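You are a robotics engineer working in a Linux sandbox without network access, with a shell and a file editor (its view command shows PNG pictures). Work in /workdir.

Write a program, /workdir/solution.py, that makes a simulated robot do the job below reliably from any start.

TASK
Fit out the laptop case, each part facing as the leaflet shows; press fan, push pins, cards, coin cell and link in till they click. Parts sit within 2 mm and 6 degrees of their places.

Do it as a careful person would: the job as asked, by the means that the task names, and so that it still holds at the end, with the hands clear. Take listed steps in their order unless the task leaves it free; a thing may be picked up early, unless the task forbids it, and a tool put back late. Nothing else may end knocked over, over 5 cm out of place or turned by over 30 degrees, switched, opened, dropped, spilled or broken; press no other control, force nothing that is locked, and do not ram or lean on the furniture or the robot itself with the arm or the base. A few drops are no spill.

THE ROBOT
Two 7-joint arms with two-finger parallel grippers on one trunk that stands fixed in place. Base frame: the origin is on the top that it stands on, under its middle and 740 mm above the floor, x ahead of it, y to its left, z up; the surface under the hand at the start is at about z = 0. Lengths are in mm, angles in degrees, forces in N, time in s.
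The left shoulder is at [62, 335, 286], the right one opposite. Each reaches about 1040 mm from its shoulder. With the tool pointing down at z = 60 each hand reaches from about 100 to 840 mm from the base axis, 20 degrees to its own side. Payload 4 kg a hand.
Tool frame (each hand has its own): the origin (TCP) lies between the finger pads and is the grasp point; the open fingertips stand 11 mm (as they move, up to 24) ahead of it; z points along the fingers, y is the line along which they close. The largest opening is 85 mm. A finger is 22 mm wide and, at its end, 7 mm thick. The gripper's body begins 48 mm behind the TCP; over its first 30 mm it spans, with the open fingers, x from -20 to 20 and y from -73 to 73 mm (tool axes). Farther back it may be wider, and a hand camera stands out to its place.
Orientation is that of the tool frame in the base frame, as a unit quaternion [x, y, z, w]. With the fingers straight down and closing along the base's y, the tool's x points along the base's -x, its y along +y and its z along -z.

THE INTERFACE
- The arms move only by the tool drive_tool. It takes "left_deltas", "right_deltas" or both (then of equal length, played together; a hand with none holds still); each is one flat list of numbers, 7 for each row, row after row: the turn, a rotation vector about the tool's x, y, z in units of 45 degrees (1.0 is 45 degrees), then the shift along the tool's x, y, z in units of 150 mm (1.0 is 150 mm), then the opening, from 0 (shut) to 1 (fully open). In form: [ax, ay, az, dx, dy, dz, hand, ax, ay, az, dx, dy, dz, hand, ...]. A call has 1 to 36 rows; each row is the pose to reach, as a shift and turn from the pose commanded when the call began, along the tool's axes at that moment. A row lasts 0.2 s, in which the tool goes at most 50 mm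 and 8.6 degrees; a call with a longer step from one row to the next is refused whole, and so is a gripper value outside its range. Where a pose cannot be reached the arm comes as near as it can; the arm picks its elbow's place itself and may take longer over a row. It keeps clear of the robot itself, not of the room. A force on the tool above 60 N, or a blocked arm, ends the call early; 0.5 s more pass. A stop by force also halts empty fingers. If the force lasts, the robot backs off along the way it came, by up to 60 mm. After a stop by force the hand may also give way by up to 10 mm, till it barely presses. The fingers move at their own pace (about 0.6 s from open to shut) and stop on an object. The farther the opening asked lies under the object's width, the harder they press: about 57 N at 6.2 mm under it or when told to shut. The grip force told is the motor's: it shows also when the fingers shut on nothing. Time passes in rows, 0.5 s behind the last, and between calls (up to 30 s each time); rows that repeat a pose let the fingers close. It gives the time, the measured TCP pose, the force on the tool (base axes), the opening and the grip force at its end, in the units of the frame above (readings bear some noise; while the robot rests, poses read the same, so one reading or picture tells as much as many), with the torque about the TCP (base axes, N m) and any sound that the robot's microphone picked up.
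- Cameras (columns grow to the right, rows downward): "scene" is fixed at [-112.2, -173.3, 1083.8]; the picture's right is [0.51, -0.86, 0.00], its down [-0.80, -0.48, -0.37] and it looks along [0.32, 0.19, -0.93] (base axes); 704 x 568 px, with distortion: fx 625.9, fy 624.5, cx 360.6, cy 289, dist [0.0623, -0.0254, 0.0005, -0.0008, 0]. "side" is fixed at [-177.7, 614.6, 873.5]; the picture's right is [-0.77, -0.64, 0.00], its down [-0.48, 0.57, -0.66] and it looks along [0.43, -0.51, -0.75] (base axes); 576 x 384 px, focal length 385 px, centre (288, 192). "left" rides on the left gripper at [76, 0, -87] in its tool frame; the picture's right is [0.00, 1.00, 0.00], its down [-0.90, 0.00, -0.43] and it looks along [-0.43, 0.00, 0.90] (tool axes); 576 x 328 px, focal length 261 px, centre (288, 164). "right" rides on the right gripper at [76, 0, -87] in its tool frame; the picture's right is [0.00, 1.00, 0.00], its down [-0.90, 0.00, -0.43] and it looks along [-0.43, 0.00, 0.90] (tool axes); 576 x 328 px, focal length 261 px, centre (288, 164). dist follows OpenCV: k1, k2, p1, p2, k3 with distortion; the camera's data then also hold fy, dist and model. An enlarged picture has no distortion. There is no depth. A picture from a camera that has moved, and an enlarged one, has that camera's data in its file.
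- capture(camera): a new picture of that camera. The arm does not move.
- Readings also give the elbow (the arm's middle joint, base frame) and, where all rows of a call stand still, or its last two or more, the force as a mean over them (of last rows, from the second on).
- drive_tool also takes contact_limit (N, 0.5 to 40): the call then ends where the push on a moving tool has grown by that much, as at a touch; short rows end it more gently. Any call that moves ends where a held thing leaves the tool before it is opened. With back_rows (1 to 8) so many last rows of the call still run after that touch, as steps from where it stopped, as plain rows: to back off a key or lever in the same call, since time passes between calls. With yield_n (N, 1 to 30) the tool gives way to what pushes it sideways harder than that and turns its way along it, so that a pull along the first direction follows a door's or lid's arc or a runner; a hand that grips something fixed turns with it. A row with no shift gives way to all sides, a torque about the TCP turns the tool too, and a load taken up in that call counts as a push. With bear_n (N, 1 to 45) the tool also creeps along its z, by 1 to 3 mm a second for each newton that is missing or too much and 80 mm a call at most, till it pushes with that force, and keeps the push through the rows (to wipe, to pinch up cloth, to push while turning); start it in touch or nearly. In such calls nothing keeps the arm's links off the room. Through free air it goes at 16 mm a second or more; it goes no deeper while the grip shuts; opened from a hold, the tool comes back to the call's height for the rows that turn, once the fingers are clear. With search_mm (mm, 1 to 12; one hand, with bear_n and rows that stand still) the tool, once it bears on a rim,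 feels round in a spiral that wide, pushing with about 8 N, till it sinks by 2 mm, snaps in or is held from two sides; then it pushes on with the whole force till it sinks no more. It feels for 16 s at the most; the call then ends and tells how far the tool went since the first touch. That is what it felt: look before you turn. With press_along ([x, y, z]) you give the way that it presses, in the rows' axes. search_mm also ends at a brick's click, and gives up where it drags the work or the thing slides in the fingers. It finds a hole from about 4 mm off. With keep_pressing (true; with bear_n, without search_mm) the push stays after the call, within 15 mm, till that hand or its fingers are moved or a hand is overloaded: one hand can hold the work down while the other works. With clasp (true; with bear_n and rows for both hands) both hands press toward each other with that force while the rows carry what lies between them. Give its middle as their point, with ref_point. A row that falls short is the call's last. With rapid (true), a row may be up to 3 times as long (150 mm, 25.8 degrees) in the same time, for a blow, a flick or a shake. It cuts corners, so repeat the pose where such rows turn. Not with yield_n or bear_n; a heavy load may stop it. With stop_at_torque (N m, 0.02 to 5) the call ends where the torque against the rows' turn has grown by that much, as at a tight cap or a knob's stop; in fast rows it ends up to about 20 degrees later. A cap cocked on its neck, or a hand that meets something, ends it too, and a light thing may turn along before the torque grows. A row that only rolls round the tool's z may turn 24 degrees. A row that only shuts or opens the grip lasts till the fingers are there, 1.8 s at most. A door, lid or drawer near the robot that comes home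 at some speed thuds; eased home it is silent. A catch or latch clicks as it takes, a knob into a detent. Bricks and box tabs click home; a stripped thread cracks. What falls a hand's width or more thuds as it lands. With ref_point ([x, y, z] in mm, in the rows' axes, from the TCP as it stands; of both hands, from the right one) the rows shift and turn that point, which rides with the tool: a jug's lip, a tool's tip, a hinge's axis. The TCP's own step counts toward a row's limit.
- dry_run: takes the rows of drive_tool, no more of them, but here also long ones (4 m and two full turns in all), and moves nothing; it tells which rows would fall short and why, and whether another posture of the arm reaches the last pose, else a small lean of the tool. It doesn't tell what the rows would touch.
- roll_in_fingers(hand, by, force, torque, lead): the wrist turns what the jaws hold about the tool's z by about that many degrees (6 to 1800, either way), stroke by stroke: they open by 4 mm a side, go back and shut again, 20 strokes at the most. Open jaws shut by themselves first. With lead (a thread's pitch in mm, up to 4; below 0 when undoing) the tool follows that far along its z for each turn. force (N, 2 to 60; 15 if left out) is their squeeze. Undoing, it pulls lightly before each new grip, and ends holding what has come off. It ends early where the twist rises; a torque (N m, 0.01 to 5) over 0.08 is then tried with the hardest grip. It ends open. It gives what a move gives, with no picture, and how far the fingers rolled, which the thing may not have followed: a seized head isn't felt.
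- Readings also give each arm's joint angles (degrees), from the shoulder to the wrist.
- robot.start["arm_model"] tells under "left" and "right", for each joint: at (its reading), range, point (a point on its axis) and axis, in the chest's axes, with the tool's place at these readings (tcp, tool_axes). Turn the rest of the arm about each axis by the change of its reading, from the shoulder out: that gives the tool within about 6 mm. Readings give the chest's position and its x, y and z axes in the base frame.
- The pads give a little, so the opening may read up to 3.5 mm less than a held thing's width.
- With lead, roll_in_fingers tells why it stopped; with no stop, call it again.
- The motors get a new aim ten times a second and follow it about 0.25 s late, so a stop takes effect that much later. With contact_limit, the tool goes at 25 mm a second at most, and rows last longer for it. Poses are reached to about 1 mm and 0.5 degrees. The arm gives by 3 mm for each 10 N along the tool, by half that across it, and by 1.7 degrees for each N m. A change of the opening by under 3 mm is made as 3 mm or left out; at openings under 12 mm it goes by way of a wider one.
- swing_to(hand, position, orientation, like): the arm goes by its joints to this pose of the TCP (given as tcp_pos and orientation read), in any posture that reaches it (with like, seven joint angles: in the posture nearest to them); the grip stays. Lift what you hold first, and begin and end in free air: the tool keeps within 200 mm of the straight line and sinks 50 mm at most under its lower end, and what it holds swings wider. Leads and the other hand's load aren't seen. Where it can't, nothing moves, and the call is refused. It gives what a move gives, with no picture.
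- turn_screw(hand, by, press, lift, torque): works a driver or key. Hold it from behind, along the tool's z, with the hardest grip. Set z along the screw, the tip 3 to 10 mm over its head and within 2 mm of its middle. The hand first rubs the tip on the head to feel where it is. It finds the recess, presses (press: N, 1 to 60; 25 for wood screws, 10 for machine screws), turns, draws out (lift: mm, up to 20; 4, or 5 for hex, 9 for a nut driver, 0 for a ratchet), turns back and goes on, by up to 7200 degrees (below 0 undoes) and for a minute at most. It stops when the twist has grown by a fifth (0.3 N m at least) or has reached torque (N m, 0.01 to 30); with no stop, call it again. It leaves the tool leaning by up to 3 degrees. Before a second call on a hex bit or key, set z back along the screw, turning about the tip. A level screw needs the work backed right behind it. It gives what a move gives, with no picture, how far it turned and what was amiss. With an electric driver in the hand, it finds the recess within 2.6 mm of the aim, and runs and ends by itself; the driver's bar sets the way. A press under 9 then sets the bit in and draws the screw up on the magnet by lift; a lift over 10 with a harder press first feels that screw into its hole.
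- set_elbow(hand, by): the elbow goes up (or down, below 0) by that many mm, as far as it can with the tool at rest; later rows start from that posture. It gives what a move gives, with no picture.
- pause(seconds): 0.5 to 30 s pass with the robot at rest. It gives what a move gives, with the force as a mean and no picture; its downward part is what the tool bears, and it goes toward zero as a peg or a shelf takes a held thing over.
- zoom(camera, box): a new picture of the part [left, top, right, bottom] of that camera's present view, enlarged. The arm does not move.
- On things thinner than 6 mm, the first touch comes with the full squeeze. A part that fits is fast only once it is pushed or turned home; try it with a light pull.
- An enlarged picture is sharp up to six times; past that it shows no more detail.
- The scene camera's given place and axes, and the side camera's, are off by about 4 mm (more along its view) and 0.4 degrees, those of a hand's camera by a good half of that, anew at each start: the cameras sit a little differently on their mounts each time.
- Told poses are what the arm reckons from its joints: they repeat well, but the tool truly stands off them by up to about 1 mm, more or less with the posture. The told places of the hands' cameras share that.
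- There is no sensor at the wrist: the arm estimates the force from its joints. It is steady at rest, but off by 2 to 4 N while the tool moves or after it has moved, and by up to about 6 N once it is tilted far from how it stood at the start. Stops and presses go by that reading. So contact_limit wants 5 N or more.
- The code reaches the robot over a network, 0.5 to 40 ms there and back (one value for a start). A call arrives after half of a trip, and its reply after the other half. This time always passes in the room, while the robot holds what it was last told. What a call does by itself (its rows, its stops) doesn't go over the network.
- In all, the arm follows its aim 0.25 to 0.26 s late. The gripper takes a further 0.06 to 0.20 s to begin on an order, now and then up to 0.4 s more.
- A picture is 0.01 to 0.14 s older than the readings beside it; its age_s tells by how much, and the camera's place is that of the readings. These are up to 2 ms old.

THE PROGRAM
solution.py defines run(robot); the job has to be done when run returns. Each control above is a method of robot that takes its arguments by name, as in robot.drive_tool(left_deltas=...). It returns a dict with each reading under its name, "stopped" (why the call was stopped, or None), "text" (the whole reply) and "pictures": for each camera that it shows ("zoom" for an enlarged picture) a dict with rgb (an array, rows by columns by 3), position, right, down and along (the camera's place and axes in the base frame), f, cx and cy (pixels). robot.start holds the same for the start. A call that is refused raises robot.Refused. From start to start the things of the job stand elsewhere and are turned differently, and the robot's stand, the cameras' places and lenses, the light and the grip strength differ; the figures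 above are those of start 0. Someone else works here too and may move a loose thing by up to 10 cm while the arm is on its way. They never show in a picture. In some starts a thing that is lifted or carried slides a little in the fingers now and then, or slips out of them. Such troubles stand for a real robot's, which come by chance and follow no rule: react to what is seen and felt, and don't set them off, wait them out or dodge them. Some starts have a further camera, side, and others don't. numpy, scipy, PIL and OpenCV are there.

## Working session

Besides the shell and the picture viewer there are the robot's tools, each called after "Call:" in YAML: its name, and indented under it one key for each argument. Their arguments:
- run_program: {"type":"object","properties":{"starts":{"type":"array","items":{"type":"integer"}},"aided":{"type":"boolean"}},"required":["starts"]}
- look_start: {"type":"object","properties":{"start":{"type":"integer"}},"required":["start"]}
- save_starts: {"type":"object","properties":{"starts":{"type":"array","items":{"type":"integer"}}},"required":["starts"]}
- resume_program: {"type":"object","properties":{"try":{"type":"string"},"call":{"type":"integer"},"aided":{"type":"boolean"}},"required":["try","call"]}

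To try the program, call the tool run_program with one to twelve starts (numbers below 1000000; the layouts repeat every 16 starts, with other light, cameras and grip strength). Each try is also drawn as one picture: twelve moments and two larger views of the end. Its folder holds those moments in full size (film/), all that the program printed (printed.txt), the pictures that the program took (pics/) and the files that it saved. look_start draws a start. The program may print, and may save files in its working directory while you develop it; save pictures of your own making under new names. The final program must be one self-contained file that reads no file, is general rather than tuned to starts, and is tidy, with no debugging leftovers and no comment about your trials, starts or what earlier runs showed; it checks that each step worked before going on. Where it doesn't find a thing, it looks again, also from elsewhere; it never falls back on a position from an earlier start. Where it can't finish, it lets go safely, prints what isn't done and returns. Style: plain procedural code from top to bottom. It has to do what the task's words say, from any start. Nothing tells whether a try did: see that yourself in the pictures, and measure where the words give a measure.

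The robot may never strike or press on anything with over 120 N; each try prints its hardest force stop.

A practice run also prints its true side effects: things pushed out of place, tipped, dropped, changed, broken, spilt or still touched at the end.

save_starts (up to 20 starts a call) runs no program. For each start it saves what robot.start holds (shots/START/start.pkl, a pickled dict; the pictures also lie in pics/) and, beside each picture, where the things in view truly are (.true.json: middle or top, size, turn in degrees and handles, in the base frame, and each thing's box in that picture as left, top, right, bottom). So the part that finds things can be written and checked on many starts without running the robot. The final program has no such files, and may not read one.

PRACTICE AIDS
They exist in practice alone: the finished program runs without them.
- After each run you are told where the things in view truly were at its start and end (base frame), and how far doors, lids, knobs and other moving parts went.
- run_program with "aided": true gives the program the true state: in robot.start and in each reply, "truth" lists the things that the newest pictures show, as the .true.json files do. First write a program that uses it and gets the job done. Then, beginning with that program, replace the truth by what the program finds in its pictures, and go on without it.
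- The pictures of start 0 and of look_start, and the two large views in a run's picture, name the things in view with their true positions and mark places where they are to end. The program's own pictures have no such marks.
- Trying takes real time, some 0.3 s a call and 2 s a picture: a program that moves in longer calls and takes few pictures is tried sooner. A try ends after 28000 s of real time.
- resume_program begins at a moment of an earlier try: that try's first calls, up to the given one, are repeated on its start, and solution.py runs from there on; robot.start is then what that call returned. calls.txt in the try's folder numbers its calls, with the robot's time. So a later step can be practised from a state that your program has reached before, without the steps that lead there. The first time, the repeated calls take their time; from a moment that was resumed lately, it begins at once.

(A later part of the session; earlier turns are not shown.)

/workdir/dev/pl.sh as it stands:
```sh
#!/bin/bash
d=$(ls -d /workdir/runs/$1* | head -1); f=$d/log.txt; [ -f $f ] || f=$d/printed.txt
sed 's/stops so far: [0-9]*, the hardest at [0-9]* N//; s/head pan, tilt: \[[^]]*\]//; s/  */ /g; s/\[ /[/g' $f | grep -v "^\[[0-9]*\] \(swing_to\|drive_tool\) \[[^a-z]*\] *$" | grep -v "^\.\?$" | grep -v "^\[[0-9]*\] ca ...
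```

```bash
cd /workdir; bash dev/pl.sh 019_start0 170 | head -230
```

```text
[32] fix left [2.04 1.45 -1.79 -0.03 -0.05 -0. ]
[51] fix right [-2.35 1.89 2.37 -0.04 -0.01 0.03]
[78] refused left [-8. 0.3 -19.2 90.6 -6.6 82.3 49.2] -> [77. -4. 0. 95. -12. 92. 103.] [396. 226. 396.] [60. 51. 399.] other [-46.8 -16. 2.3 92.2 0.6 103.8 -0.6]
[132] seek battery 0.75(411,409,12)
[132] seek sink 0.84(15,187,15)
[132] seek port 0.81(401,-372,13)
[132] seek touchpad 0.89(420,-238,12)
[132] seek storage 0.93(225,-242,13)
[132] seek speaker 0.98(215,446,3) 0.97(217,502,12)
[132] seek memory 0.93(287,-234,14) 0.89(348,-229,2)
[132] seek fan 0.83(319,330,12)
[132] seek link 0.80(245,-359,13)
[132] seek hinge 0.89(180,350,2) 0.85(235,348,1)
[132] seek radio 0.94(304,-327,14)
[132] seek coin 0.90(306,-391,13)
[132] seek pin 1.00(392,-95,5) 0.67(381,-427,5) 0.55(193,-384,18)
[132] case [234.1 50.81 -0. 0. -0. -89.97] leaflet [0. 195. -0. -0. 0. -0.]
[132] ====== 0 speaker
[183] locate 2 speaker 0.94 [215.1 445.9 13.1] yaw -92 lean 0.2 moved 1 TRUE(216,445,18 yaw -92 tilt 0 z[13, 22])
[183] PLAN left tilt 22 cost 3.76 (0, 0, True) rise 0.0 spread 8.0 
[186] lower short -0.33 lat [0.01 0.51] bias [-0.11 0.21 0.1 ] F [0.0, 2.0, 1.9] False
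[190] picked 21.8 16.2
[195] inhand 3 speaker [-0.02 -0.22 0.1 -0.03 0.02 0.04] [0.9]
[198] lower short -0.03 lat [0.15 -0.1 ] bias [0. 0.2 0.1] F [-0.4, 1.1, 2.1] False
[220] CHECK 7 [0.17 0.44 0.44] [0.96 0.95] TRUE(169,184,16 yaw -90 tilt 0 z[11, 20])
[220] ====== 1 speaker
[241] locate 9 speaker 0.94 [217. 501.8 12.7] yaw -92 lean 0.4 moved 0 TRUE(218,501,18 yaw -92 tilt 0 z[13, 22])
[241] PLAN left tilt 8 cost 2.03 (0, 0, True) rise 0.0 spread 8.0 
[244] lower short -0.24 lat [0.06 0.32] bias [0.26 0.33 -0.39] F [-1.4, 0.2, 2.7] False
[247] picked 21.8 16.3
[256] inhand 10 speaker [-0.01 -0.2 0.12 -0.21 -0.1 -0.12] [0.9]
[259] lower short 0.12 lat [-0.51 0.38] bias [-0.1 0.38 -0.21] F [-0.3, 0.9, 1.5] False
[268] CHECK 14 [0.44 0.33 0.03] [0.98 0.97] TRUE(169,-84,16 yaw -90 tilt 0 z[11, 20])
[268] ====== 2 hinge
[294] locate 16 hinge 0.64 [182.4 353. 14.9] yaw -93 lean 2.4 moved 4 TRUE(186,352,18 yaw -92 tilt 0 z[13, 22])
[332] locate 18 hinge 0.68 [181.1 352.8 14. ] yaw -92 lean 2.1 moved 1 TRUE(186,352,18 yaw -92 tilt 0 z[13, 22])
[332] PLAN left tilt 30 cost 15.98 (0, 0, True) rise 0.0 spread 8.0 ('stage', array([60., -143.]))
[353] lower short -0.26 lat [0.64 0.06] bias [0.35 0.06 -0.22] F [-0.3, 1.3, 1.3] False
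[356] picked 40.0 15.6
[367] lower short 0.46 lat [0.71 0.15] bias [0.35 0.06 -0.22] F [-0.4, 2.2, 4.0] False
[384] locate 20 hinge 0.82 [62.1 -142.7 1.3] yaw -91 lean 0.3 moved 2 TRUE(64,-143,5 yaw -91 tilt 0 z[0, 9])
[384] PLAN left tilt 15 cost 2.17 (0, 0, True) rise 0.0 spread 8.0 
[388] lower short -0.27 lat [1.35 -0.16] bias [0.85 0.19 -0.48] F [-0.3, 2.1, 1.2] False
[391] picked 40.0 16.1
[397] inhand 21 hinge [-0. 0.31 -0.24 1.57 -0.13 0.02] [0.76]
[398] inhand 23 hinge [0.03 0.11 -0.22 0.32 -0.11 -0.02] [0.83]
[401] lower short 1.12 lat [0.55 0.56] bias [0.48 0.45 -0.43] F [-0.7, 0.5, 4.7] False
[409] CHECK 27 [0.97 0.31 1.36] [0.81 0.75] TRUE(327,173,16 yaw -90 tilt 0 z[11, 20])
[409] ====== 3 hinge
[446] locate 29 hinge 0.79 [236.2 350.9 14.8] yaw -92 lean 2.7 moved 3 TRUE(240,350,18 yaw -92 tilt 0 z[13, 22])
[465] locate 31 hinge 0.69 [234.5 350.9 13.3] yaw -92 lean 3.3 moved 2 TRUE(240,350,18 yaw -92 tilt 0 z[13, 22])
[465] PLAN left tilt 19 cost 3.5 (0, 0, True) rise 0.0 spread 8.0 
[469] lower short -0.4 lat [-0.22 0.04] bias [0.02 0.25 -0.09] F [-0.2, 1.0, 1.9] False
[472] picked 40.0 16.4
[479] inhand 32 hinge [0.13 -1.15 0.13 4.73 0.3 0.25] [0.72]
[480] inhand 34 hinge [0.07 -0.3 -0.28 0.69 -0.01 -0.06] [0.63]
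[480] failed: the part cannot be lined up
[490] lower short -0.1 lat [-0.16 -0.37] bias [0.03 -0.13 -0.16] F [-0.7, 0.3, 0.5] False
[507] locate 37 hinge 0.84 [86.7 -163.9 0.6] yaw -46 lean 0.9 moved 4 TRUE(88,-162,5 yaw -46 tilt 0 z[0, 9])
[507] PLAN left tilt 15 cost 2.02 (0, 0, True) rise 0.0 spread 8.0 
[511] lower short -0.72 lat [0.41 0.69] bias [0.54 0.73 -0.44] F [-0.5, 1.5, 0.9] False
[514] picked 40.0 15.9
[520] inhand 38 hinge [0. 0.36 -0.12 2.79 -0.03 -0.24] [0.77]
[521] inhand 40 hinge [0. 0.01 -0.1 -0.13 -0.05 0.06] [0.84]
[524] lower short -0.08 lat [0.43 0.65] bias [0.55 0.14 -0.28] F [0.0, 0.3, 2.8] False
[532] CHECK 44 [0.81 0.63 1.5 ] [0.89 0.76] TRUE(327,-71,16 yaw -90 tilt 0 z[11, 20])
[532] ====== 4 port
[565] locate 46 port 0.84 [399.8 -372.6 13.5] yaw -88 lean 0.7 moved 1 TRUE(400,-373,17 yaw -88 tilt 0 z[13, 20])
[565] PLAN right tilt 0 cost 0.5 (0, 0, True) rise 0.0 spread 8.0 
[568] lower short -0.4 lat [0.37 0.11] bias [0.27 0.27 0.17] F [0.1, 1.2, -1.0] False
[572] picked 44.0 26.2
[578] inhand 47 port [-0.07 -0.28 -0.14 0.23 0.27 0.12] [0.78]
[581] lower short 1.33 lat [0.42 0.34] bias [0.1 0.44 0.18] F [-0.2, 0.9, 2.5] False
[588] CHECK 51 [0.33 0.28 0.68] [0.76 0.81] TRUE(264,-75,17 yaw -90 tilt 0 z[13, 20])
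[588] ====== 5 touchpad
[607] locate 53 touchpad 0.93 [419.2 -238.3 13.6] yaw -88 lean 0.4 moved 1 TRUE(419,-238,15 yaw -88 tilt 0 z[13, 16])
[607] PLAN right tilt 0 cost 0.94 (0, 0, True) rise 0.0 spread 8.0 
[610] lower short 0.24 lat [0.81 0.21] bias [0.77 0. 0.43] F [-0.2, 1.0, -0.9] False
[613] picked 40.0 15.9
[620] inhand 54 touchpad [0.37 0.04 0.12 0.07 -0.01 0.03] [0.83]
[623] lower short 0.48 lat [0.37 -0.11] bias [0.56 0.16 0.06] F [0.0, 2.0, -2.1] False
[631] CHECK 58 [0.19 0.31 0.44] [0.97 0.85] TRUE(170,49,13 yaw -90 tilt 0 z[11, 14])
[631] ====== 6 fan
[657] locate 60 fan 0.95 [319.6 330.7 12.9] yaw -92 lean 0.7 moved 1 TRUE(319,329,18 yaw -92 tilt 0 z[13, 22])
[657] PLAN left tilt 0 cost 1.39 (0, 0, True) rise 0.0 spread 8.0 
[661] lower short 0.04 lat [0.35 0.66] bias [0.59 0.59 -0.21] F [-0.6, 0.8, 1.8] False
[664] picked 52.2 15.3
[668] swing_to [253.09 175.59 57.59] [-0.2, 1.1, -1.0] stopped (left hand): the held thing left the tool; the commanded pose is now the measured one
[668] failed: stopped on the way
[684] changes 61 0.057
[684] seek fan 0.94(257,178,17) 0.48(305,179,15) 0.25(257,127,13)
[691] locate 63 fan 0.88 [257. 177.5 17.7] yaw -90 lean 1.1 moved 1 TRUE(256,177,21 yaw -90 tilt 0 z[16, 25])
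[691] PLAN right tilt 0 cost 0.02 (0, 0, True) rise 0.0 spread 8.0 
[695] lower short -0.52 lat [0.8 0.59] bias [0.86 0.65 0.23] F [-0.4, -1.7, -1.8] False
[698] picked 52.2 16.0
[700] inhand 64 fan [-0.41 0.08 -0.39 0.51 0.11 0.09] [0.78]
[704] lower short 0.59 lat [0.72 0.05] bias [0.77 0.79 0.2 ] F [1.1, 1.5, 0.5] False
[712] CHECK 68 [0.63 1.74 1.25] [0.87 0.92] TRUE(253,173,17 yaw -90 tilt 0 z[12, 21])
[717] lower short 0.39 lat [0.6 0.35] bias [0.58 0.66 0.55] F [0.9, 0.6, -0.4] False
[728] drive_tool [255.28 174.86 44.35] [-1.2, -3.7, 28.6] heard: snap
[731] press right True [1 -1 6]@[1.1 1.3 0.2] [0 -3 22]@[1.2 1.2 -0.1] [0 -3 24]@[1.2 1. -0.2] [-1 -4 29]@[1.1 1. -1.2]SNAP
[731] ====== 7 sink
[748] act FAILED swing_to was refused: it found no way there; nothing moved
[748] act FAILED swing_to was refused: it found no way there; nothing moved
[748] refused right [92. 38.9 -2.7 94.4 7.2 47.3 70.6] -> [99. 42. 0. 80. -3. 59. 159.] [46. 161. 89.] [-36. 205. 122.] other [-86.6 -15.9 2.3 92.1 0.7 103.9 -1. ]
[752] act FAILED swing_to was refused: it found no way there; nothing moved
[752] act FAILED swing_to was refused: it found no way there; nothing moved
[752] refused right [93.3 43.1 0.8 95.9 2.2 41.4 103.7] -> [99. 42. 0. 80. -3. 59. 159.] [46. 162. 47.] [-36. 205. 122.] other [-86.6 -15.9 2.3 92.1 0.7 103.9 -1. ]
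[755] act FAILED swing_to was refused: it found no way there; nothing moved
[755] act FAILED swing_to was refused: it found no way there; nothing moved
[755] refused right [88.5 41.9 -4. 94.8 2.7 44.2 143.4] -> [99. 42. 0. 80. -3. 59. 159.] [46. 162. 62.] [-36. 205. 122.] other [-86.6 -15.9 2.3 92.1 0.7 103.9 -1. ]
[755] two_views FAILED there is no clear way
[755] failed: there is no clear way
[766] locate 70 sink 0.75 [16.2 190.4 3.5] yaw 76 lean 6.6 moved 4 TRUE(6,153,6 yaw 76 tilt 6 z[-6, 18])
[775] locate 72 sink 0.81 [16.2 190.2 3.7] yaw 76 lean 6.8 moved 0 TRUE(6,153,6 yaw 76 tilt 6 z[-6, 18])
[775] PLAN right tilt 1 cost 1.29 (0, 0, True) rise 0.0 spread 8.0 
[779] lower short -0.36 lat [0.67 0.4 ] bias [0.81 0.83 0.05] F [-0.6, 0.4, -1.5] False
[782] picked 10.0 33.9
[792] inhand 73 sink [0.42 0.13 -0.24 -0.75 -0.06 -0.06] [0.57]
[795] lower short 1.34 lat [0.61 0.16] bias [0.51 0.14 -0.07] F [-1.4, 0.6, 2.7] False
[804] CHECK 77 [0.58 0.97 0.59] [0.86 0.82] TRUE(296,146,17 yaw -90 tilt 0 z[11, 24])
[804] ====== 8 pin
[839] locate 79 pin 0.91 [393.4 -94.1 6.2] yaw -136 lean 0.0 moved 1 TRUE(391,-96,6 yaw 44 tilt 90 z[0, 11])
[839] PLAN left tilt 8 cost 1.68 square rise 0.0 spread 8.0 
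[843] lower short -0.47 lat [0.25 1.09] bias [0.69 0.65 -0.31] F [0.2, 0.8, 1.0] False
[846] picked 10.7 34.0
[864] inhand 80 pin [-0.53 -0.39 -0.09 -0.03 0.76 0.01] [0.82]
[868] lower short 8.23 lat [0.46 0.99] bias [0.14 0.36 -0.88] F [0.3, 0.1, 3.9] True
[885] drive_tool 8 [308.24 91.36 43.72] [5.1, -1.7, 6.2] the left tool went since the first touch: [-1.2, -1.9, -1.1]
[885] FEEL 7.23 [-0.94 -0.81]
[886] inhand 82 pin [0.03 -0.03 -0.02 -0.01 -0.91 0.03] [0.86]
[891] lower short 4.69 lat [-1.59 0.14] bias [0.61 0.38 -0.59] F [1.2, 0.4, 2.1] True
[902] drive_tool 8 [309.81 93.98 37.71] [-0.3, -1.4, 0.1] the left tool went since the first touch: [2.3, 1.3, -3.0] | stopped in row 3 (left hand): it sank and bears aga
[902] FEEL 0.89 [0.51 1.54]
[918] CHECK 86 [0.09 1.66 1.33] [0.89 0.93] TRUE(318,108,22 yaw -123 tilt 0 z[15, 29])
[923] lower short -0.68 lat [-0.64 0.83] bias [-0.26 0.76 -0.34] F [-0.6, -0.1, 1.8] False
[928] drive_tool [317.94 110.16 47.46] [-1.2, 2.2, 9.3] heard: snap
[932] press left True [-1 2 7]@[-0.1 0.7 0.3] [-1 2 9]@[-0.4 0.7 -0.7]SNAP
[932] ====== 9 pin
[957] locate 88 pin 0.9 [381.3 -425.8 7.8] yaw -123 lean 9.8 moved 2 TRUE(380,-427,6 yaw -65 tilt 100 z[-2, 14])
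[957] PLAN right tilt 18 cost 14.55 ('head', 7) rise 2.42 spread 8.0 ('stage', array([492., -213.]))
[961] lower short 0.44 lat [0.5 0.22] bias [0.91 0.36 0.31] F [0.5, -0.5, 0.3] False
[964] drive_tool [373.01 -438.94 38.61] [-1.5, 0.2, 0.3] stopped in row 3 (right hand): the held thing left the tool; the commanded pose is now the measured one
[964] failed: the part was not lifted
[971] locate 90 pin 0.56 [387.1 -430.5 9.6] yaw 53 lean 89.4 moved 7 TRUE(387,-429,6 yaw -39 tilt 90 z[-2, 13])
[994] locate 92 pin 0.91 [388.5 -427.6 6.3] yaw -129 lean 1.3 moved 3 TRUE(387,-429,6 yaw -39 tilt 90 z[-2, 13])
[1004] locate 94 pin 0.91 [388.7 -428.1 6.9] yaw -129 lean 0.7 moved 1 TRUE(387,-429,6 yaw -39 tilt 90 z[-2, 13])
[1004] PLAN right tilt 15 cost 14.92 ('head', 0) rise 2.1 spread 8.0 ('stage', array([107., -169.]))
[1008] lower short 0.54 lat [1.15 0.54] bias [0.9 0.68 0.26] F [-0.1, -0.4, -1.1] False
[1011] picked 10.4 36.2
[1023] lower short 0.69 lat [0.54 0.41] bias [0.9 0.68 0.26] F [-0.3, 0.0, 0.9] False
[1032] refused right [-2.1 -2.4 9.5 109.1 -2.8 78.2 -4. ] -> [-50. -16. 0. 92. -0. 104. 0.] [318. -366. 309.] [182. -476. 456.] other [-86.6 -16.1 2.1 92.2 0.7 103.7 -1.3
[1049] locate 96 pin 0.7 [106.2 -169.7 5.2] yaw 47 lean 1.5 moved 1 TRUE(107,-168,6 yaw 137 tilt 90 z[-2, 13])
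[1049] PLAN left tilt 8 cost 1.9 square rise 0.0 spread 8.0 
[1053] lower short -0.09 lat [0.63 -0.1 ] bias [0.18 0.05 -0.25] F [-1.2, 0.6, 0.7] False
[1056] picked 10.7 36.3
[1069] inhand 97 pin [-1.04 -0.08 -0.29 -0. 0.14 -0.08] [0.82]
[1074] lower short 8.26 lat [0.8 0.47] bias [0.49 0.52 -0.76] F [-0.9, 0.1, -1.6] True
[1082] drive_tool 8 [276.29 126.12 36.64] [-0.5, -0.4, -1.1] the left tool went since the first touch: [-2.3, -1.8, -8.0] | stopped in row 3 (left hand): it sank and bear
[1082] FEEL -0.14 [-1.6 -1.13]
[1096] CHECK 101 [0.23 0.92 2.35] [0.98 0.87] TRUE(272,108,22 yaw -46 tilt 0 z[15, 29])
[1102] lower short -0.19 lat [0.1 0.47] bias [0.48 0.31 -0.21] F [-0.1, -0.1, 1.6] False
[1107] drive_tool [271.58 109.01 46.99] [-4.1, 1.1, 18.4] heard: snap
[1113] press left True [-1 0 7]@[0.2 0.2 0.9] [-2 1 13]@[0.2 -0. 0.8] [-4 1 18]@[0.1 0.2 -0.4]SNAP
[1113] ====== 10 memory
[1128] locate 103 memory 0.94 [286.3 -232.7 12.6] yaw 92 lean 0.5 moved 2 TRUE(285,-234,15 yaw 92 tilt 0 z[13, 17])
[1128] PLAN left tilt 0 cost 1.31 (0, 0, True) rise 0.0 spread 8.0 
[1131] lower short -0.3 lat [0.52 0.76] bias [0.36 0.55 -0.15] F [-0.9, 0.3, 1.6] False
[1134] picked 30.0 16.9
[1145] inhand 104 memory [0.35 0.04 0.02 -0.06 0.01 -0.15] [0.89]
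[1148] lower short 0.02 lat [0.74 -0.21] bias [0.55 0.03 -0.34] F [-0.4, -0.2, 1.7] False
[1156] CHECK 108 [0.21 0.39 0.21] [0.98 0.92] TRUE(309,33,19 yaw -90 tilt 0 z[17, 20])
[1162] lower short -0.02 lat [0.3 -0.27] bias [0.36 -0.01 -0.81] F [-1.0, 0.6, 4.1] False
[1172] drive_tool [309.96 32.39 41.69] [-5.0, 3.3, 43.5] heard: snap
[1175] press left True [-2 1 9]@[0.4 -0.5 -0.1] [-5 4 34]@[0.7 -0.5 -0.7] [-5 4 40]@[0.7 -0.5 -0.8] [-5 3 44]@[0.2 -0.2 -1.9]SNAP
[1175] ====== 11 memory
[1193] locate 110 memory 0.9 [349.8 -231.5 13.1] yaw -88 lean 1.1 moved 3 TRUE(349,-232,15 yaw -88 tilt 0 z[13, 17])
[1210] refused right [-29.2 1.2 -8. 111. 0.5 68. 42.1] -> [7. 18. 0. 130. -0. 32. 85.] [338. -438. 279.] [352. -297. 111.] other [-86.4 -15.9 2.4 92.1 0.7 103.9 -1.1]
[1218] locate 112 memory 0.91 [349.7 -232.1 13.6] yaw -88 lean 0.6 moved 1 TRUE(349,-232,15 yaw -88 tilt 0 z[13, 17])
[1218] PLAN right tilt 0 cost 1.32 (0, 0, True) rise 0.0 spread 8.0 
[1222] lower short -0.07 lat [0.22 -0.27] bias [0.46 -0.07 0.05] F [0.4, 1.3, -0.2] False
[1224] picked 30.0 15.8
[1229] inhand 113 memory [0.35 0.08 0.02 0.15 0.63 0.06] [0.77]
[1232] lower short 0.35 lat [0.57 -0.08] bias [0.64 0.07 0.22] F [-0.1, -1.1, -0.2] False
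[1240] CHECK 117 [0.29 1.4 0.75] [0.91 0.9 ] TRUE(264,32,19 yaw -90 tilt 0 z[17, 20])
[1246] lower short 0.27 lat [0.01 -0.04] bias [0.46 0.2 0.19] F [-0.3, 0.9, -1.5] False
[1255] drive_tool [263.86 32.7 42.89] [-1.3, -3.4, 30.6] heard: snap
[1258] press right True [-1 1 7]@[0.3 0.7 -0.4] [-2 -1 22]@[0.2 0.8 -0.8] [-2 -2 26]@[0.2 0.8 -0.9] [-1 -3 31]@[-0.3 0.2 -1.7]SNAP
[1258] ====== 12 coin
[1275] locate 119 coin 0.92 [304.8 -389.3 14.3] yaw -89 lean 0.9 moved 2 TRUE(304,-389,15 yaw -88 tilt 0 z[13, 16])
[1275] PLAN right tilt 0 cost 1.02 (0, 0, True) rise 0.0 spread 8.0 
[1279] lower short 0.39 lat [0.87 0.67] bias [0.51 0.73 0.5 ] F [-0.4, -0.5, -0.9] False
[1282] picked 20.0 16.3
[1289] inhand 120 coin [-0.43 -0.04 -0.09 -0.1 -0.92 0.3 ] [0.89]
[1292] lower short -0.29 lat [0.24 0.35] bias [0.41 0.7 0.28] F [0.6, 0.7, -0.6] False
[1301] CHECK 124 [0.25 2.02 1.43] [0.99 0.93] TRUE(230,113,18 yaw -90 tilt 0 z[17, 20])
[1307] lower short 0.28 lat [1.17 0.39] bias [0.56 0.59 0.36] F [-0.7, -0.2, 0.1] False
[1310] drive_tool [231.26 113.29 42.86] [-1.5, -0.9, 10.3] heard: snap
[1313] press right True [-1 0 7]@[0.7 1. -0.3] [-2 -1 10]@[0.9 0.7 -1.4]SNAP
[1313] ====== 13 storage
[1341] locate 126 storage 0.9 [224.5 -240.8 13.2] yaw -88 lean 1.1 moved 1 TRUE(224,-242,15 yaw -88 tilt 0 z[13, 17])
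[1341] PLAN left tilt 0 cost 0.44 (0, 0, True) rise 0.0 spread 8.0 
[1344] lower short -0.3 lat [0.88 0.69] bias [0.41 0.78 -0.13] F [-0.6, 0.8, 1.6] False
[1347] picked 21.8 16.4
[1353] inhand 127 storage [-0.58 0. 0.04 -0.01 -0.25 0.11] [0.86]
[1356] lower short 0.09 lat [0.29 -0.11] bias [0.22 0.33 -0.33] F [-1.5, 0.7, 3.2] False
[1364] CHECK 131 [0.4 0.85 0.59] [0.97 0.88] TRUE(224,43,19 yaw -90 tilt 0 z[17, 20])
[1370] lower short 0.37 lat [0.43 0.64] bias [0.46 0.76 -0.25] F [-0.6, 1.1, 4.3] False
[1374] drive_tool [224.36 44.16 42.55] [-2.5, 2.3, 17.6] heard: snap
[1376] press left True [-1 2 9]@[0.4 0.3 0.2] [-1 2 14]@[0.3 0.2 -0. ] [-2 2 18]@[0.1 0.3 -1. ]SNAP
[1376] ====== 14 link
[1394] locate 133 link 0.83 [244.5 -359.5 13.4] yaw -88 lean 0.8 moved 0 
[1394] PLAN left tilt 8 cost 1.73 (0, 0, True) rise 0.0 spread 8.0 
[1398] lower short -0.66 lat [0.65 0.23] bias [0.4 -0.19 -0.31] F [0.0, 0.7, 0.8] False
[1401] picked 14.1 16.7
[1407] inhand 134 link [0.34 0. -0.05 -0.02 0.6 -0.06] [0.74]
[1410] lower short 0.87 lat [0.5 0.38] bias [0.43 -0.12 -0.12] F [-1.2, 0.2, 2.8] False
[1419] CHECK 138 [0.43 2.44 1.01] [0.96 0.97] 
[1425] lower short 1.42 lat [0.33 0.24] bias [0.34 -0.02 -0.29] F [0.0, 0.6, 2.9] False
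[1432] drive_tool [244.14 -45.12 46.51] [-3.1, 4.9, 26.5] heard: snap
[1435] press left True [-1 2 10]@[0.2 0. 1.2] [-1 4 18]@[0.1 -0.1 1. ] [-3 4 25]@[0.3 -0.1 0.9] [-3 5 26]@[-0.3 0.3 0. ]SNAP
[1435] ====== 15 radio
[1461] locate 140 radio 0.83 [302.6 -327.4 13.6] yaw -88 lean 0.6 moved 1 TRUE(302,-328,15 yaw -88 tilt 0 z[13, 17])
[1461] PLAN right tilt 8 cost 3.08 (0, 0, True) rise 0.0 spread 8.0 
[1467] lower short 0.85 lat [0.06 0.65] bias [0.35 0.35 0.47] F [-2.0, 1.6, -1.1] False
[1470] picked 21.8 16.0
[1474] inhand 141 radio [-0.01 -0.6 -0.17 1.55 0.27 0.33] [0.79]
[1476] inhand 143 radio [0.01 -0.09 -0.13 0.19 0.15 0.05] [0.85]
[1478] lower short 0.75 lat [-0.56 0.1 ] bias [0.02 0.29 0.66] F [-0.3, 0.6, -1.0] False
[1486] CHECK 147 [0.54 0.76 2.74] [0.88 0.83] TRUE(275,-68,20 yaw -90 tilt 0 z[18, 22])
```

View /workdir/runs/019_start0/film.png

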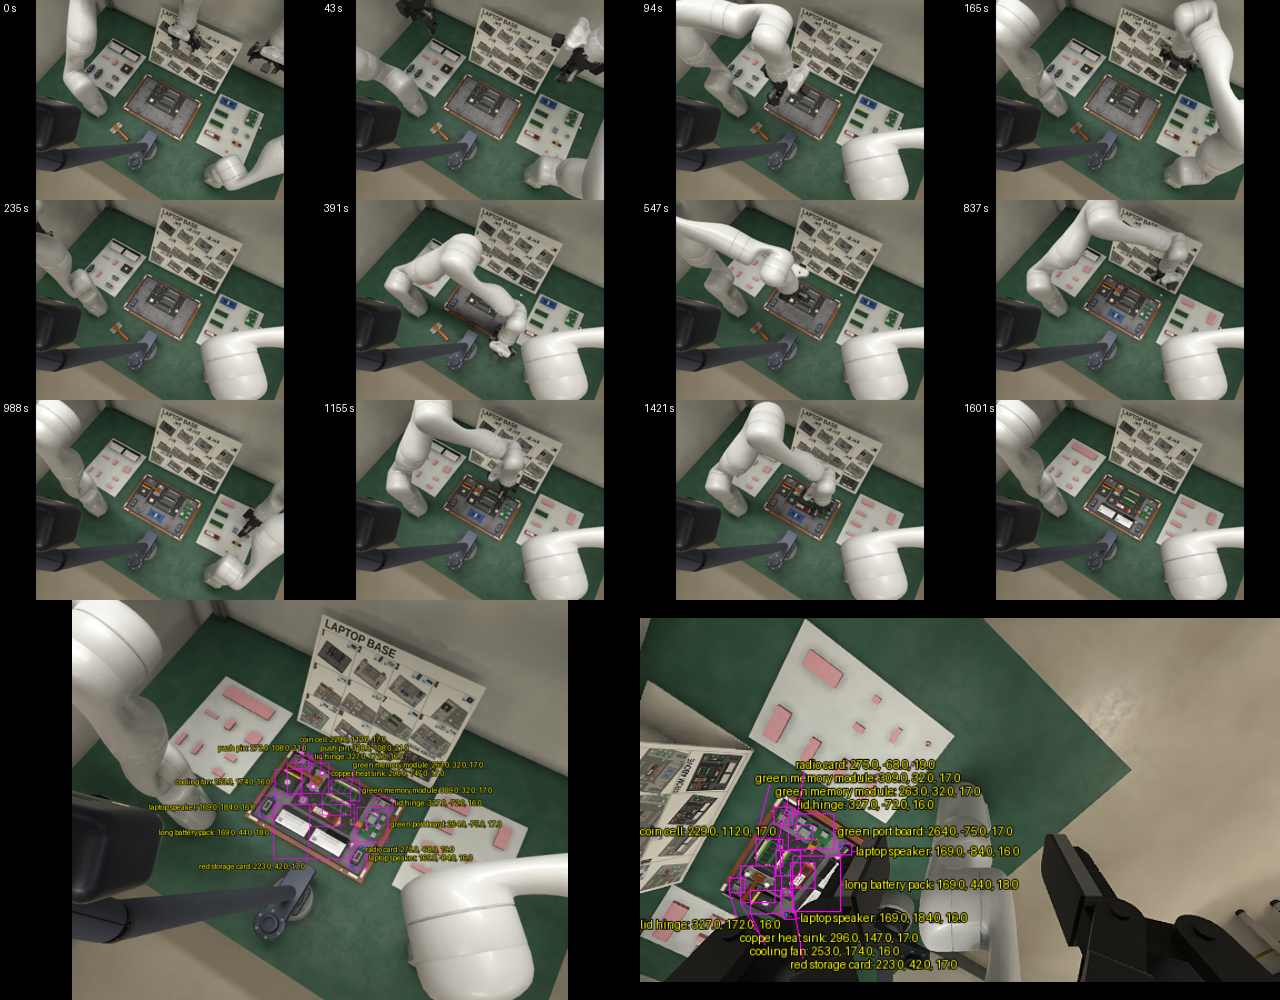

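```bash
cd /workdir; grep -n "" runs/019_start0/calls.txt | sed -n 1,3p; awk '$0 ~ / (86[4-9]|87[0-9]|88[0-9]|89[0-9]|90[0-5]|10(69|7[0-9]|8[0-3]))\.[0-9]/' runs/019_start0/calls.txt | cut -c1-260; for s in 10 4; do echo == $s; bash dev/pl.sh 019_start$s 170 | grep -v "locate\|inhand\|picked\|heard\|seek" | grep -v "lower short -\?0\.\|act FAILED"; done
```

```text
1:1 2.0 s drive_tool
2:2 3.3 s drive_tool
3:3 7.6 s swing_to
447 865.0 s drive_tool
448 866.2 s drive_tool
449 867.3 s drive_tool
450 868.5 s drive_tool
451 885.2 s drive_tool
452 886.2 s drive_tool
453 886.2 s zoom
454 887.4 s drive_tool
455 888.7 s drive_tool
456 890.0 s drive_tool
457 891.1 s drive_tool
458 902.0 s drive_tool
459 903.5 s drive_tool
460 904.8 s drive_tool
461 905.8 s drive_tool
548 1070.2 s drive_tool
549 1071.5 s drive_tool
550 1072.5 s drive_tool
551 1073.5 s drive_tool
552 1082.0 s drive_tool
553 1083.5 s drive_tool
== 10
[32] fix left [2. 1.07 0.15 -0. -0.07 0.2 ]
[48] fix right [-1.4 0.6 1.45 -0.03 0.03 0.02]
[74] refused left [33.5 0.3 -17.6 88.9 -0.1 91. -50.5] -> [144. -13. 0. 102. 7. 101. -143.] [253. 85. 401.] [-52. 199. 399.] other [-8.3 -16. 1.1 92.2 0.5 103.7 -0.4]
[134] case [233.73 199.04 -0. 0. -0. -89.88] leaflet [-30. 195. -0. -0. -0. 3.]
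[134] ====== 0 speaker
[188] PLAN left tilt 30 cost 4.51 (0, 0, True) rise 0.0 spread 8.0 
[221] CHECK 7 [0.62 0.11 0.24] [0.95 0.89] TRUE(169,333,16 yaw -90 tilt 0 z[11, 20])
[221] ====== 1 speaker
[251] PLAN left tilt 0 cost 1.17 (0, 0, True) rise 0.0 spread 8.0 
[280] CHECK 14 [0.67 0.36 0.64] [0.95 0.8 ] TRUE(169,65,16 yaw -90 tilt 0 z[11, 20])
[280] ====== 2 hinge
[304] PLAN left tilt 18 cost 3.81 (0, 0, True) rise 0.0 spread 8.0 
[344] CHECK 23 [1.27 -0.06 3.09] [0.83 0.64] TRUE(326,321,16 yaw -91 tilt 0 z[11, 20])
[344] ====== 3 hinge
[348] refused left [26.8 -1.2 -8.3 134. 6.2 45.4 -37.5] -> [69. -22. 0. 131. 13. 66. -73.] [261. 215. 185.] [178. 199. 269.] other [-8.5 -15.8 1.3 92. 0.2 104. 0.1]
[365] PLAN left tilt 18 cost 2.63 (0, 0, True) rise 0.0 spread 8.0 
[391] CHECK 30 [0.69 0.99 0.75] [0.9 0.71] TRUE(326,77,16 yaw -90 tilt 0 z[11, 20])
[391] ====== 4 port
[414] PLAN right tilt 0 cost 0.4 (0, 0, True) rise 0.0 spread 8.0 
[430] lower short 1.58 lat [-0.87 0.26] bias [-0.88 -0.72 0.5 ] F [0.1, -0.3, 3.2] False
[438] CHECK 37 [0.9 0.07 0.81] [0.77 0.84] TRUE(263,74,17 yaw -90 tilt 0 z[13, 20])
[438] ====== 5 touchpad
[468] PLAN right tilt 8 cost 1.89 (0, 0, True) rise 0.0 spread 8.0 
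[495] CHECK 44 [0.48 -0.39 0.91] [0.87 0.89] TRUE(169,200,13 yaw -90 tilt 0 z[11, 14])
[495] ====== 6 fan
[519] PLAN right tilt 30 cost 4.53 (0, 0, True) rise 0.0 spread 8.0 
[545] CHECK 51 [0.49 1.79 0.86] [0.88 0.87] TRUE(252,323,17 yaw -90 tilt 0 z[12, 21])
[562] press right True [0 -1 6]@[-0.1 -0.7 0.1] [-1 -4 16]@[0.2 -0.6 -0.1] [-2 -4 18]@[0.2 -0.6 -0.2] [0 -4 20]@[0.2 -1. -0.9]SNAP
[562] ====== 7 sink
[585] PLAN left tilt 13 cost 1.89 (0, 0, True) rise 0.0 spread 8.0 
[615] CHECK 58 [0.53 0.56 0.38] [0.88 0.77] TRUE(295,296,17 yaw -90 tilt 0 z[11, 24])
[615] ====== 8 pin
[634] PLAN left tilt 8 cost 2.15 square rise 0.0 spread 8.0 
[672] CHECK 65 [0.34 0.94 1.92] [1. 1.] TRUE(318,258,22 yaw 103 tilt 0 z[15, 29])
[688] press left True [-2 0 5]@[0. -0.4 0.4] [-1 2 10]@[-0.2 -0.7 0.1] [-1 2 14]@[-0.4 -0.2 -0.9]SNAP
[688] ====== 9 pin
[716] PLAN left tilt 45 cost 10.13 (11, 0) rise 0.0 spread 8.0 ('stage', array([110., -139.]))
[724] failed: the grip did not take
[762] changes 72 0.087
[780] changes 73 0.021
[822] PLAN left tilt 35 cost 11.01 (11, 1) rise 0.0 spread 8.0 ('stage', array([110., -139.]))
[871] PLAN left tilt 8 cost 2.59 square rise 0.0 spread 8.0 
[891] failed: there is no clear way
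[934] PLAN right tilt 8 cost 1.85 square rise 0.0 spread 8.0 
[974] lower short 9.8 lat [-2.04 -1.03] bias [-0.57 -0.71 -0.08] F [-0.2, -0.3, 1.3] True
[975] failed: the part slipped out
[1002] changes 88 0.014
[1026] PLAN right tilt 8 cost 13.96 ('head', 0) rise 2.4 spread 8.0 ('stage', array([398., 53.]))
[1095] changes 93 0.015
[1142] changes 96 0.013
[1145] changes 97 0.169
[1150] changes 98 0.027
[1159] changes 99 0.034
[1162] refused left [5.2 -0.7 15.7 91.3 -0.9 80.9 10.3] -> [-77. -5. 0. 96. -12. 87. 78.] [412. 388. 396.] [188. 602. 399.] other [-9.1 -15.9 0.8 92.2 0.2 103.8 -0.2]
[1167] changes 100 0.130
[1170] refused left [-89.6 -2. 10.4 92.8 -10.9 91. 100. ] -> [-123. 2. 0. 89. -10. 96. 123.] [67. 628. 398.] [-52. 602. 399.] other [-9.1 -15.9 0.8 92.2 0.2 103.8 -0.2]
[1173] changes 101 0.038
[1192] changes 102 0.090
[1200] PLAN right tilt 8 cost 1.8 square rise 0.0 spread 8.0 
[1240] lower short 5.21 lat [-0.36 -0.69] bias [-0.36 -0.63 -0.52] F [-0.9, -0.5, 0.9] True
[1249] drive_tool 8 [271.84 239.17 36.98] [0.0, -2.1, 0.2] the right tool went since the first touch: [0.2, 2.6, -4.1] | stopped in row 3 (right hand): it sank and bears 
[1249] FEEL 0.21 [-0.16 2.11]
[1266] CHECK 109 [0.11 1.3 0.95] [1. 0.92] TRUE(272,258,22 yaw 43 tilt 0 z[15, 29])
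[1282] press right True [-2 -1 7]@[-0.7 -0.2 0.2]SNAP
[1282] ====== 10 memory
[1327] refused left [-33.6 0.9 7.9 85.9 0.1 93.1 -18.6] -> [-90. -16. 0. 92. 0. 104. -0.] [302. 542. 415.] [60. 520. 456.] other [-9.1 -16.1 0.8 92.3 0.2 103.6 0. ]
[1343] PLAN right tilt 0 cost 1.15 (0, 0, True) rise 0.0 spread 8.0 
[1365] CHECK 118 [0.1 0.92 0.39] [0.97 0.94] TRUE(309,182,19 yaw -90 tilt 0 z[17, 20])
[1388] press right True [0 -1 8]@[-0.2 0.2 -0.1] [-2 -4 33]@[-0.2 0.4 -0.8] [-2 -3 36]@[-0.2 0.3 -0.6] [-2 -4 40]@[-0.6 -0.2 -1.7]SNAP
[1388] ====== 11 memory
[1426] PLAN right tilt 0 cost 1.34 (0, 0, True) rise 0.0 spread 8.0 
[1454] CHECK 125 [0.51 0.96 0.1 ] [0.93 0.92] TRUE(263,181,19 yaw -90 tilt 0 z[17, 20])
[1477] press right True [-1 -2 6]@[-0. -0.3 0.3] [-4 -6 29]@[0.1 -0.3 -0.2] [-3 -6 32]@[-0. -0.3 -0.7] [-4 -6 35]@[-0. -0.6 -1.5]SNAP
[1477] ====== 12 coin
[1503] PLAN right tilt 8 cost 2.26 (0, 0, True) rise 0.0 spread 8.0 
[1528] CHECK 132 [0.38 1.42 1.39] [0.94 0.9 ] TRUE(229,262,18 yaw -91 tilt 0 z[17, 20])
[1542] press right True [0 -1 8]@[0.2 -0.3 0.3] [0 -2 11]@[0.2 -0.2 0.2] [-1 -4 14]@[-0.2 -0.6 -0.6]SNAP
[1542] ====== 13 storage
[1581] PLAN right tilt 0 cost 0.49 (0, 0, True) rise 0.0 spread 8.0 
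[1603] CHECK 139 [0.66 1.8 0.15] [0.97 0.75] TRUE(223,192,19 yaw -90 tilt 0 z[17, 20])
[1621] press right True [1 -2 8]@[-0.2 -0.2 0.4] [1 -3 19]@[-0.3 -0.2 0.1] [0 -4 23]@[-0.4 0.1 0.1] [1 -4 24]@[-0.1 -0.4 -1.1]SNAP
[1621] ====== 14 link
[1672] PLAN left tilt 0 cost 0.57 (0, 0, True) rise 0.0 spread 8.0 
[1696] CHECK 148 [0.28 2.34 1.45] [0.68 0.83] TRUE(243,104,21 yaw -90 tilt 0 z[18, 24])
[1710] press left True [-2 3 10]@[0.2 -0.5 0.5] [-1 4 15]@[-0.1 -0.7 0.4] [-3 3 23]@[0.2 -0.5 0.2] [-2 5 26]@[0.1 -0.3 -0.7]SNAP
[1710] ====== 15 radio
[1726] PLAN left tilt 0 cost 2.8 (0, 0, True) rise 0.0 spread 8.0 
[1750] CHECK 155 [1.34 1.6 3.02] [0.8 0.87] TRUE(275,82,20 yaw -90 tilt 0 z[18, 22])
[1766] press left True [-3 3 8]@[-0.6 -1.3 0.1] [-4 4 23]@[-0.8 -1.6 -0.1] [-4 4 30]@[-0.7 -1.6 -0.3] [-4 2 34]@[-0.7 -1.1 -1.3]SNAP
[1766] ====== 16 battery
[1776] refused left [33.9 2.9 9.5 127.3 29.4 46.6 2.1] -> [-19. 28. 0. 122. 47. 28. 76.] [377. 304. 217.] [407. 557. 96.] other [-8.9 -15.8 1. 92. 0.2 103.9 0. ]
[1784] PLAN left tilt 14 cost 6.15 (0, 1, True) rise 0.0 spread 8.0 
[1825] CHECK 162 [0.83 0.45 0.43] [0.92 0.74] TRUE(169,193,18 yaw -90 tilt 0 z[15, 22])
[1847] astray []
== 4
[31] fix left [0.9 -0.57 -5.47 -0.03 -0.05 0.04]
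[47] fix right [1.61 1.29 -0.03 -0.01 -0.14 0.03]
[72] refused left [33.7 0.6 -14.6 86.7 1. 92.1 -47.6] -> [134. -18. 0. 105. 9. 101. -133.] [275. 95. 412.] [-1. 198. 399.] other [-8.7 -16. 1.2 92.2 0.2 103.8 0.1]
[125] case [284.5 197.63 -0. -0. -0. -90.14] leaflet [-78. 175. 0. 0. 0. 3.]
[125] ====== 0 speaker
[179] PLAN left tilt 22 cost 3.44 (0, 0, True) rise 0.0 spread 8.0 
[211] CHECK 7 [0.5 -0.17 0.59] [0.96 0.9 ] TRUE(219,334,16 yaw -90 tilt 0 z[11, 20])
[211] ====== 1 speaker
[242] PLAN left tilt 0 cost 1.04 (0, 0, True) rise 0.0 spread 8.0 
[274] CHECK 14 [0.35 0.1 0.47] [0.96 0.85] TRUE(220,66,16 yaw -90 tilt 0 z[11, 20])
[274] ====== 2 hinge
[299] PLAN left tilt 22 cost 16.0 (0, 0, True) rise 0.0 spread 8.0 ('stage', array([110., 196.]))
[331] refused left [-31.9 -1.4 8.7 109.2 -2.8 79.3 -1.5] -> [-90. -16. 0. 92. -0. 104. 0.] [263. 483. 304.] [60. 520. 456.] other [-9.6 -15.9 0.5 92.2 0.1 103.7 0.3]
[346] PLAN right tilt 22 cost 4.42 (0, 0, True) rise 0.0 spread 8.0 
[391] lower short 1.21 lat [0.63 0.91] bias [0.61 0.47 0.3 ] F [-1.6, 3.1, 2.1] False
[410] CHECK 27 [0.72 1.05 0.93] [0.96 0.74] TRUE(376,323,16 yaw -90 tilt 0 z[11, 20])
[410] ====== 3 hinge
[440] PLAN left tilt 15 cost 3.17 (0, 0, True) rise 0.0 spread 8.0 
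[451] swing_to [189.37 490.71 60.69] [0.7, 0.7, 0.8] stopped (left hand): the held thing left the tool; the commanded pose is now the measured one
[451] failed: stopped on the way
[464] changes 32 0.075
[480] PLAN left tilt 15 cost 3.13 (0, 0, True) rise 0.0 spread 8.0 
[497] swing_to [270.87 241.58 65.02] [0.9, 0.1, 1.8] stopped (left hand): the held thing left the tool; the commanded pose is now the measured one
[497] failed: stopped on the way
[502] changes 35 0.016
[519] PLAN right tilt 4 cost 3.96 (0, 0, True) rise 0.0 spread 8.0 
[542] lower short 3.41 lat [1.67 0.54] bias [0.88 0.56 0.32] F [0.2, -0.9, 6.5] False
[556] CHECK 46 [1.34 0.58 1.11] [0.79 0.76] TRUE(377,78,16 yaw -90 tilt 0 z[11, 20])
[556] ====== 4 port
[575] PLAN right tilt 0 cost 0.35 (0, 0, True) rise 0.0 spread 8.0 
[594] lower short 1.95 lat [0.38 0.19] bias [0.18 0.19 0.23] F [-0.1, 0.4, 5.9] False
[599] lower short 1.55 lat [0.05 0.55] bias [0.1 0.42 0.31] F [-1.7, 0.5, 4.4] False
[607] CHECK 59 [0.93 0.27 0.49] [0.74 0.79] TRUE(312,75,17 yaw -90 tilt 0 z[13, 20])
[607] ====== 5 touchpad
[628] PLAN right tilt 0 cost 0.83 (0, 0, True) rise 0.0 spread 8.0 
[650] CHECK 66 [0.3 -0.39 0.33] [0.97 0.9 ] TRUE(219,200,13 yaw -90 tilt 0 z[11, 14])
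[650] ====== 6 fan
[678] PLAN left tilt 8 cost 2.3 (0, 0, True) rise 0.0 spread 8.0 
[700] CHECK 73 [0.38 1.91 0.73] [0.84 0.91] TRUE(303,324,17 yaw -90 tilt 0 z[12, 21])
[715] press left True [0 2 9]@[0.4 0.7 0.2] [-1 0 24]@[0.6 0.8 -0. ] [-1 0 29]@[0.6 0.8 -0.1] [0 -2 36]@[0.2 0.4 -1.2]SNAP
[715] ====== 7 sink
[739] PLAN left tilt 16 cost 0.55 (0, 0, True) rise 0.0 spread 8.0 
[763] CHECK 80 [0.5 0.64 0.48] [0.84 0.78] TRUE(345,296,17 yaw -90 tilt 0 z[11, 24])
[763] ====== 8 pin
[788] PLAN left tilt 8 cost 11.12 ('head', 0) rise 0.0 spread 8.0 ('stage', array([280., -19.]))
[814] lower short 1.89 lat [-0.12 -0.58] bias [0.25 -0.08 0.14] F [0.8, 0.8, 6.0] False
[824] refused left [-33.3 0.6 9.9 99.4 -5.3 80. -27.5] -> [-90. -16. 0. 92. -0. 104. 0.] [311. 525. 344.] [60. 520. 456.] other [-9.6 -15.9 0.4 92.2 0.1 103.7 0.4]
[840] PLAN right tilt 8 cost 1.73 square rise 0.0 spread 8.0 
[865] lower short 8.98 lat [1.16 -0.1 ] bias [0.65 0.25 -0.07] F [-1.5, 2.5, 0.3] True
[882] drive_tool 8 [354.55 245.95 45.43] [1.3, 9.5, 6.9] the right tool went since the first touch: [2.2, -2.2, -0.5]
[882] FEEL 9.28 [2.96 -2.2 ]
[892] lower short 4.19 lat [0.14 -1.02] bias [0.27 0.2 -0.21] F [-2.5, 2.0, 2.4] True
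[909] drive_tool 8 [351.47 250.8 37.39] [-1.7, 4.4, 6.7] the right tool went since the first touch: [-0.6, 2.8, -2.4]
[909] FEEL 0.39 [-0.36 2.08]
[927] CHECK 99 [0.3 1.29 2.21] [0.99 0.99] TRUE(368,257,22 yaw -160 tilt 0 z[15, 29])
[943] press right True [-2 -1 7]@[0.2 1. 1.2] [-2 0 8]@[-0.1 0.6 0.3]SNAP
[943] ====== 9 pin
[1000] PLAN right tilt 8 cost 1.9 square rise 0.0 spread 8.0 
[1023] lower short 3.03 lat [0.62 1.06] bias [0.32 0.18 -0.31] F [-1.5, 3.7, 2.9] False
[1033] drive_tool 8 [303.02 245.58 39.99] [4.0, 4.3, 7.5] the right tool went since the first touch: [-1.2, -8.2, 0.5]
[1033] FEEL 3.53 [-0.38 -7.14]
[1034] failed: the part cannot be lined up
[1061] PLAN right tilt 8 cost 1.74 square rise 0.0 spread 8.0 
[1107] CHECK 116 [0.36 1.29 0.53] [0.91 0.77] TRUE(322,257,22 yaw -122 tilt 0 z[15, 29])
[1124] press right True [-2 1 8]@[0.6 0.2 1.2] [-2 0 10]@[0.3 -0.7 0.1]SNAP
[1124] ====== 10 memory
[1149] PLAN left tilt 0 cost 1.19 (0, 0, True) rise 0.0 spread 8.0 
[1159] swing_to [381.01 104.13 57.29] [0.7, -0.1, 2.1] stopped (left hand): the held thing left the tool; the commanded pose is now the measured one
[1159] failed: stopped on the way
[1174] changes 119 0.038
[1227] PLAN right tilt 0 cost 1.34 (0, 0, True) rise 0.6 spread 8.0 
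[1248] CHECK 128 [0.48 1.31 0.69] [0.88 0.89] TRUE(360,182,19 yaw -90 tilt 0 z[17, 20])
[1269] press right True [-1 -1 6]@[-0.1 1.4 0.2] [-4 -7 30]@[0. 1.2 -0.2] [-4 -7 34]@[-0.1 1.2 -0.4] [-5 -7 37]@[-0.6 1.2 -1.4]SNAP
[1269] ====== 11 memory
[1358] changes 131 0.011
[1375] changes 132 0.213
[1378] changes 133 0.051
[1381] refused left [-1. 0. 15.6 85.5 3.1 86.7 -13.9] -> [-90. -16. 0. 92. -0. 104. 0.] [399. 447. 424.] [60. 520. 456.] other [-8.2 -16. 1.3 92.1 0.4 103.8 -0.3]
[1398] changes 134 0.141
[1409] changes 135 0.059
[1425] changes 136 0.043
[1440] changes 137 0.013
[1449] changes 138 0.156
[1452] changes 139 0.008
[1458] changes 140 0.091
[1477] PLAN right tilt 0 cost 1.42 (0, 0, True) rise 0.0 spread 8.0 
[1505] CHECK 147 [0.42 0.81 0.56] [0.92 0.93] TRUE(314,182,19 yaw -90 tilt 0 z[17, 20])
[1527] press right True [-3 0 8]@[0.2 0.7 0.3] [-5 -4 30]@[0.1 0.7 -0.1] [-6 -4 34]@[0.1 0.6 -0.3] [-6 -6 37]@[-0.3 0.2 -1.1]SNAP
[1527] ====== 12 coin
[1554] PLAN right tilt 8 cost 2.44 (0, 0, True) rise 0.0 spread 8.0 
[1582] CHECK 156 [0.26 1.88 1.8 ] [0.97 0.87] TRUE(280,263,18 yaw -91 tilt 0 z[17, 20])
[1596] press right True [-3 1 7]@[0.6 1.1 0.3] [-2 1 9]@[0.4 1.2 0.2] [-3 -1 12]@[0.5 1.3 0. ] [-2 1 13]@[0.7 0.9 -1.1]SNAP
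[1596] ====== 13 storage
[1625] PLAN right tilt 0 cost 0.72 (0, 0, True) rise 0.0 spread 8.0 
[1648] CHECK 163 [0.29 1.75 0.3 ] [0.97 0.91] TRUE(274,192,19 yaw -90 tilt 0 z[17, 20])
[1665] press right True [-3 -1 5]@[0.2 0. 0.4] [-4 -3 19]@[0.1 -0.2 0. ] [-4 -5 24]@[0.2 0. -0.4] [-4 -3 26]@[-0.2 -0.2 -1.3]SNAP
[1665] ====== 14 link
[1707] PLAN left tilt 0 cost 0.41 (0, 0, True) rise 0.0 spread 8.0 
[1732] CHECK 174 [0.69 1.95 1.08] [0.91 0.87] 
[1738] lower short 1.47 lat [0.53 -0.01] bias [0.41 0.07 -0.4 ] F [0.6, 0.2, 8.1] False
[1746] press left True [1 0 8]@[0.5 -0. 1.5] [0 1 23]@[0.6 0.1 1.1] [0 4 28]@[0.3 0.5 0.1]SNAP [1 0 6]@[0.4 0.4 0.4]
[1746] ====== 15 radio
[1762] PLAN left tilt 0 cost 2.69 (0, 0, True) rise 0.0 spread 8.0 
[1786] CHECK 183 [0.52 1.29 2.84] [0.83 0.87] TRUE(325,82,20 yaw -90 tilt 0 z[18, 22])
[1801] press left True [1 -2 8]@[0.6 0.1 -0.6] [0 1 20]@[0.5 -0.1 -0.9] [-1 2 25]@[0.5 -0.2 -1.1] [1 2 28]@[0.8 -0.2 -2.1]SNAP
[1801] ====== 16 battery
[1818] PLAN left tilt 15 cost 3.09 (0, 0, True) rise 0.0 spread 8.0 
[1829] swing_to [355.99 323.95 72.91] [-0.2, -0.6, 2.3] stopped (left hand): the held thing left the tool; the commanded pose is now the measured one
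[1829] failed: stopped on the way
[1838] changes 186 0.129
[1846] PLAN left tilt 12 cost 2.71 (0, 0, True) rise 0.0 spread 8.0 
[1883] CHECK 193 [1.08 0.61 0.71] [0.89 0.73] TRUE(220,194,19 yaw -90 tilt 1 z[15, 22])
[1896] refused left [-16.5 -0.2 -12.1 113.9 8.1 71.6 -90.5] -> [38. 7. 0. 125. 12. 56. -135.] [312. 389. 274.] [285. 222. 189.] other [-9.4 -16. 0.3 92.1 0.3 103.7 0. ]
[1907] astray []
```

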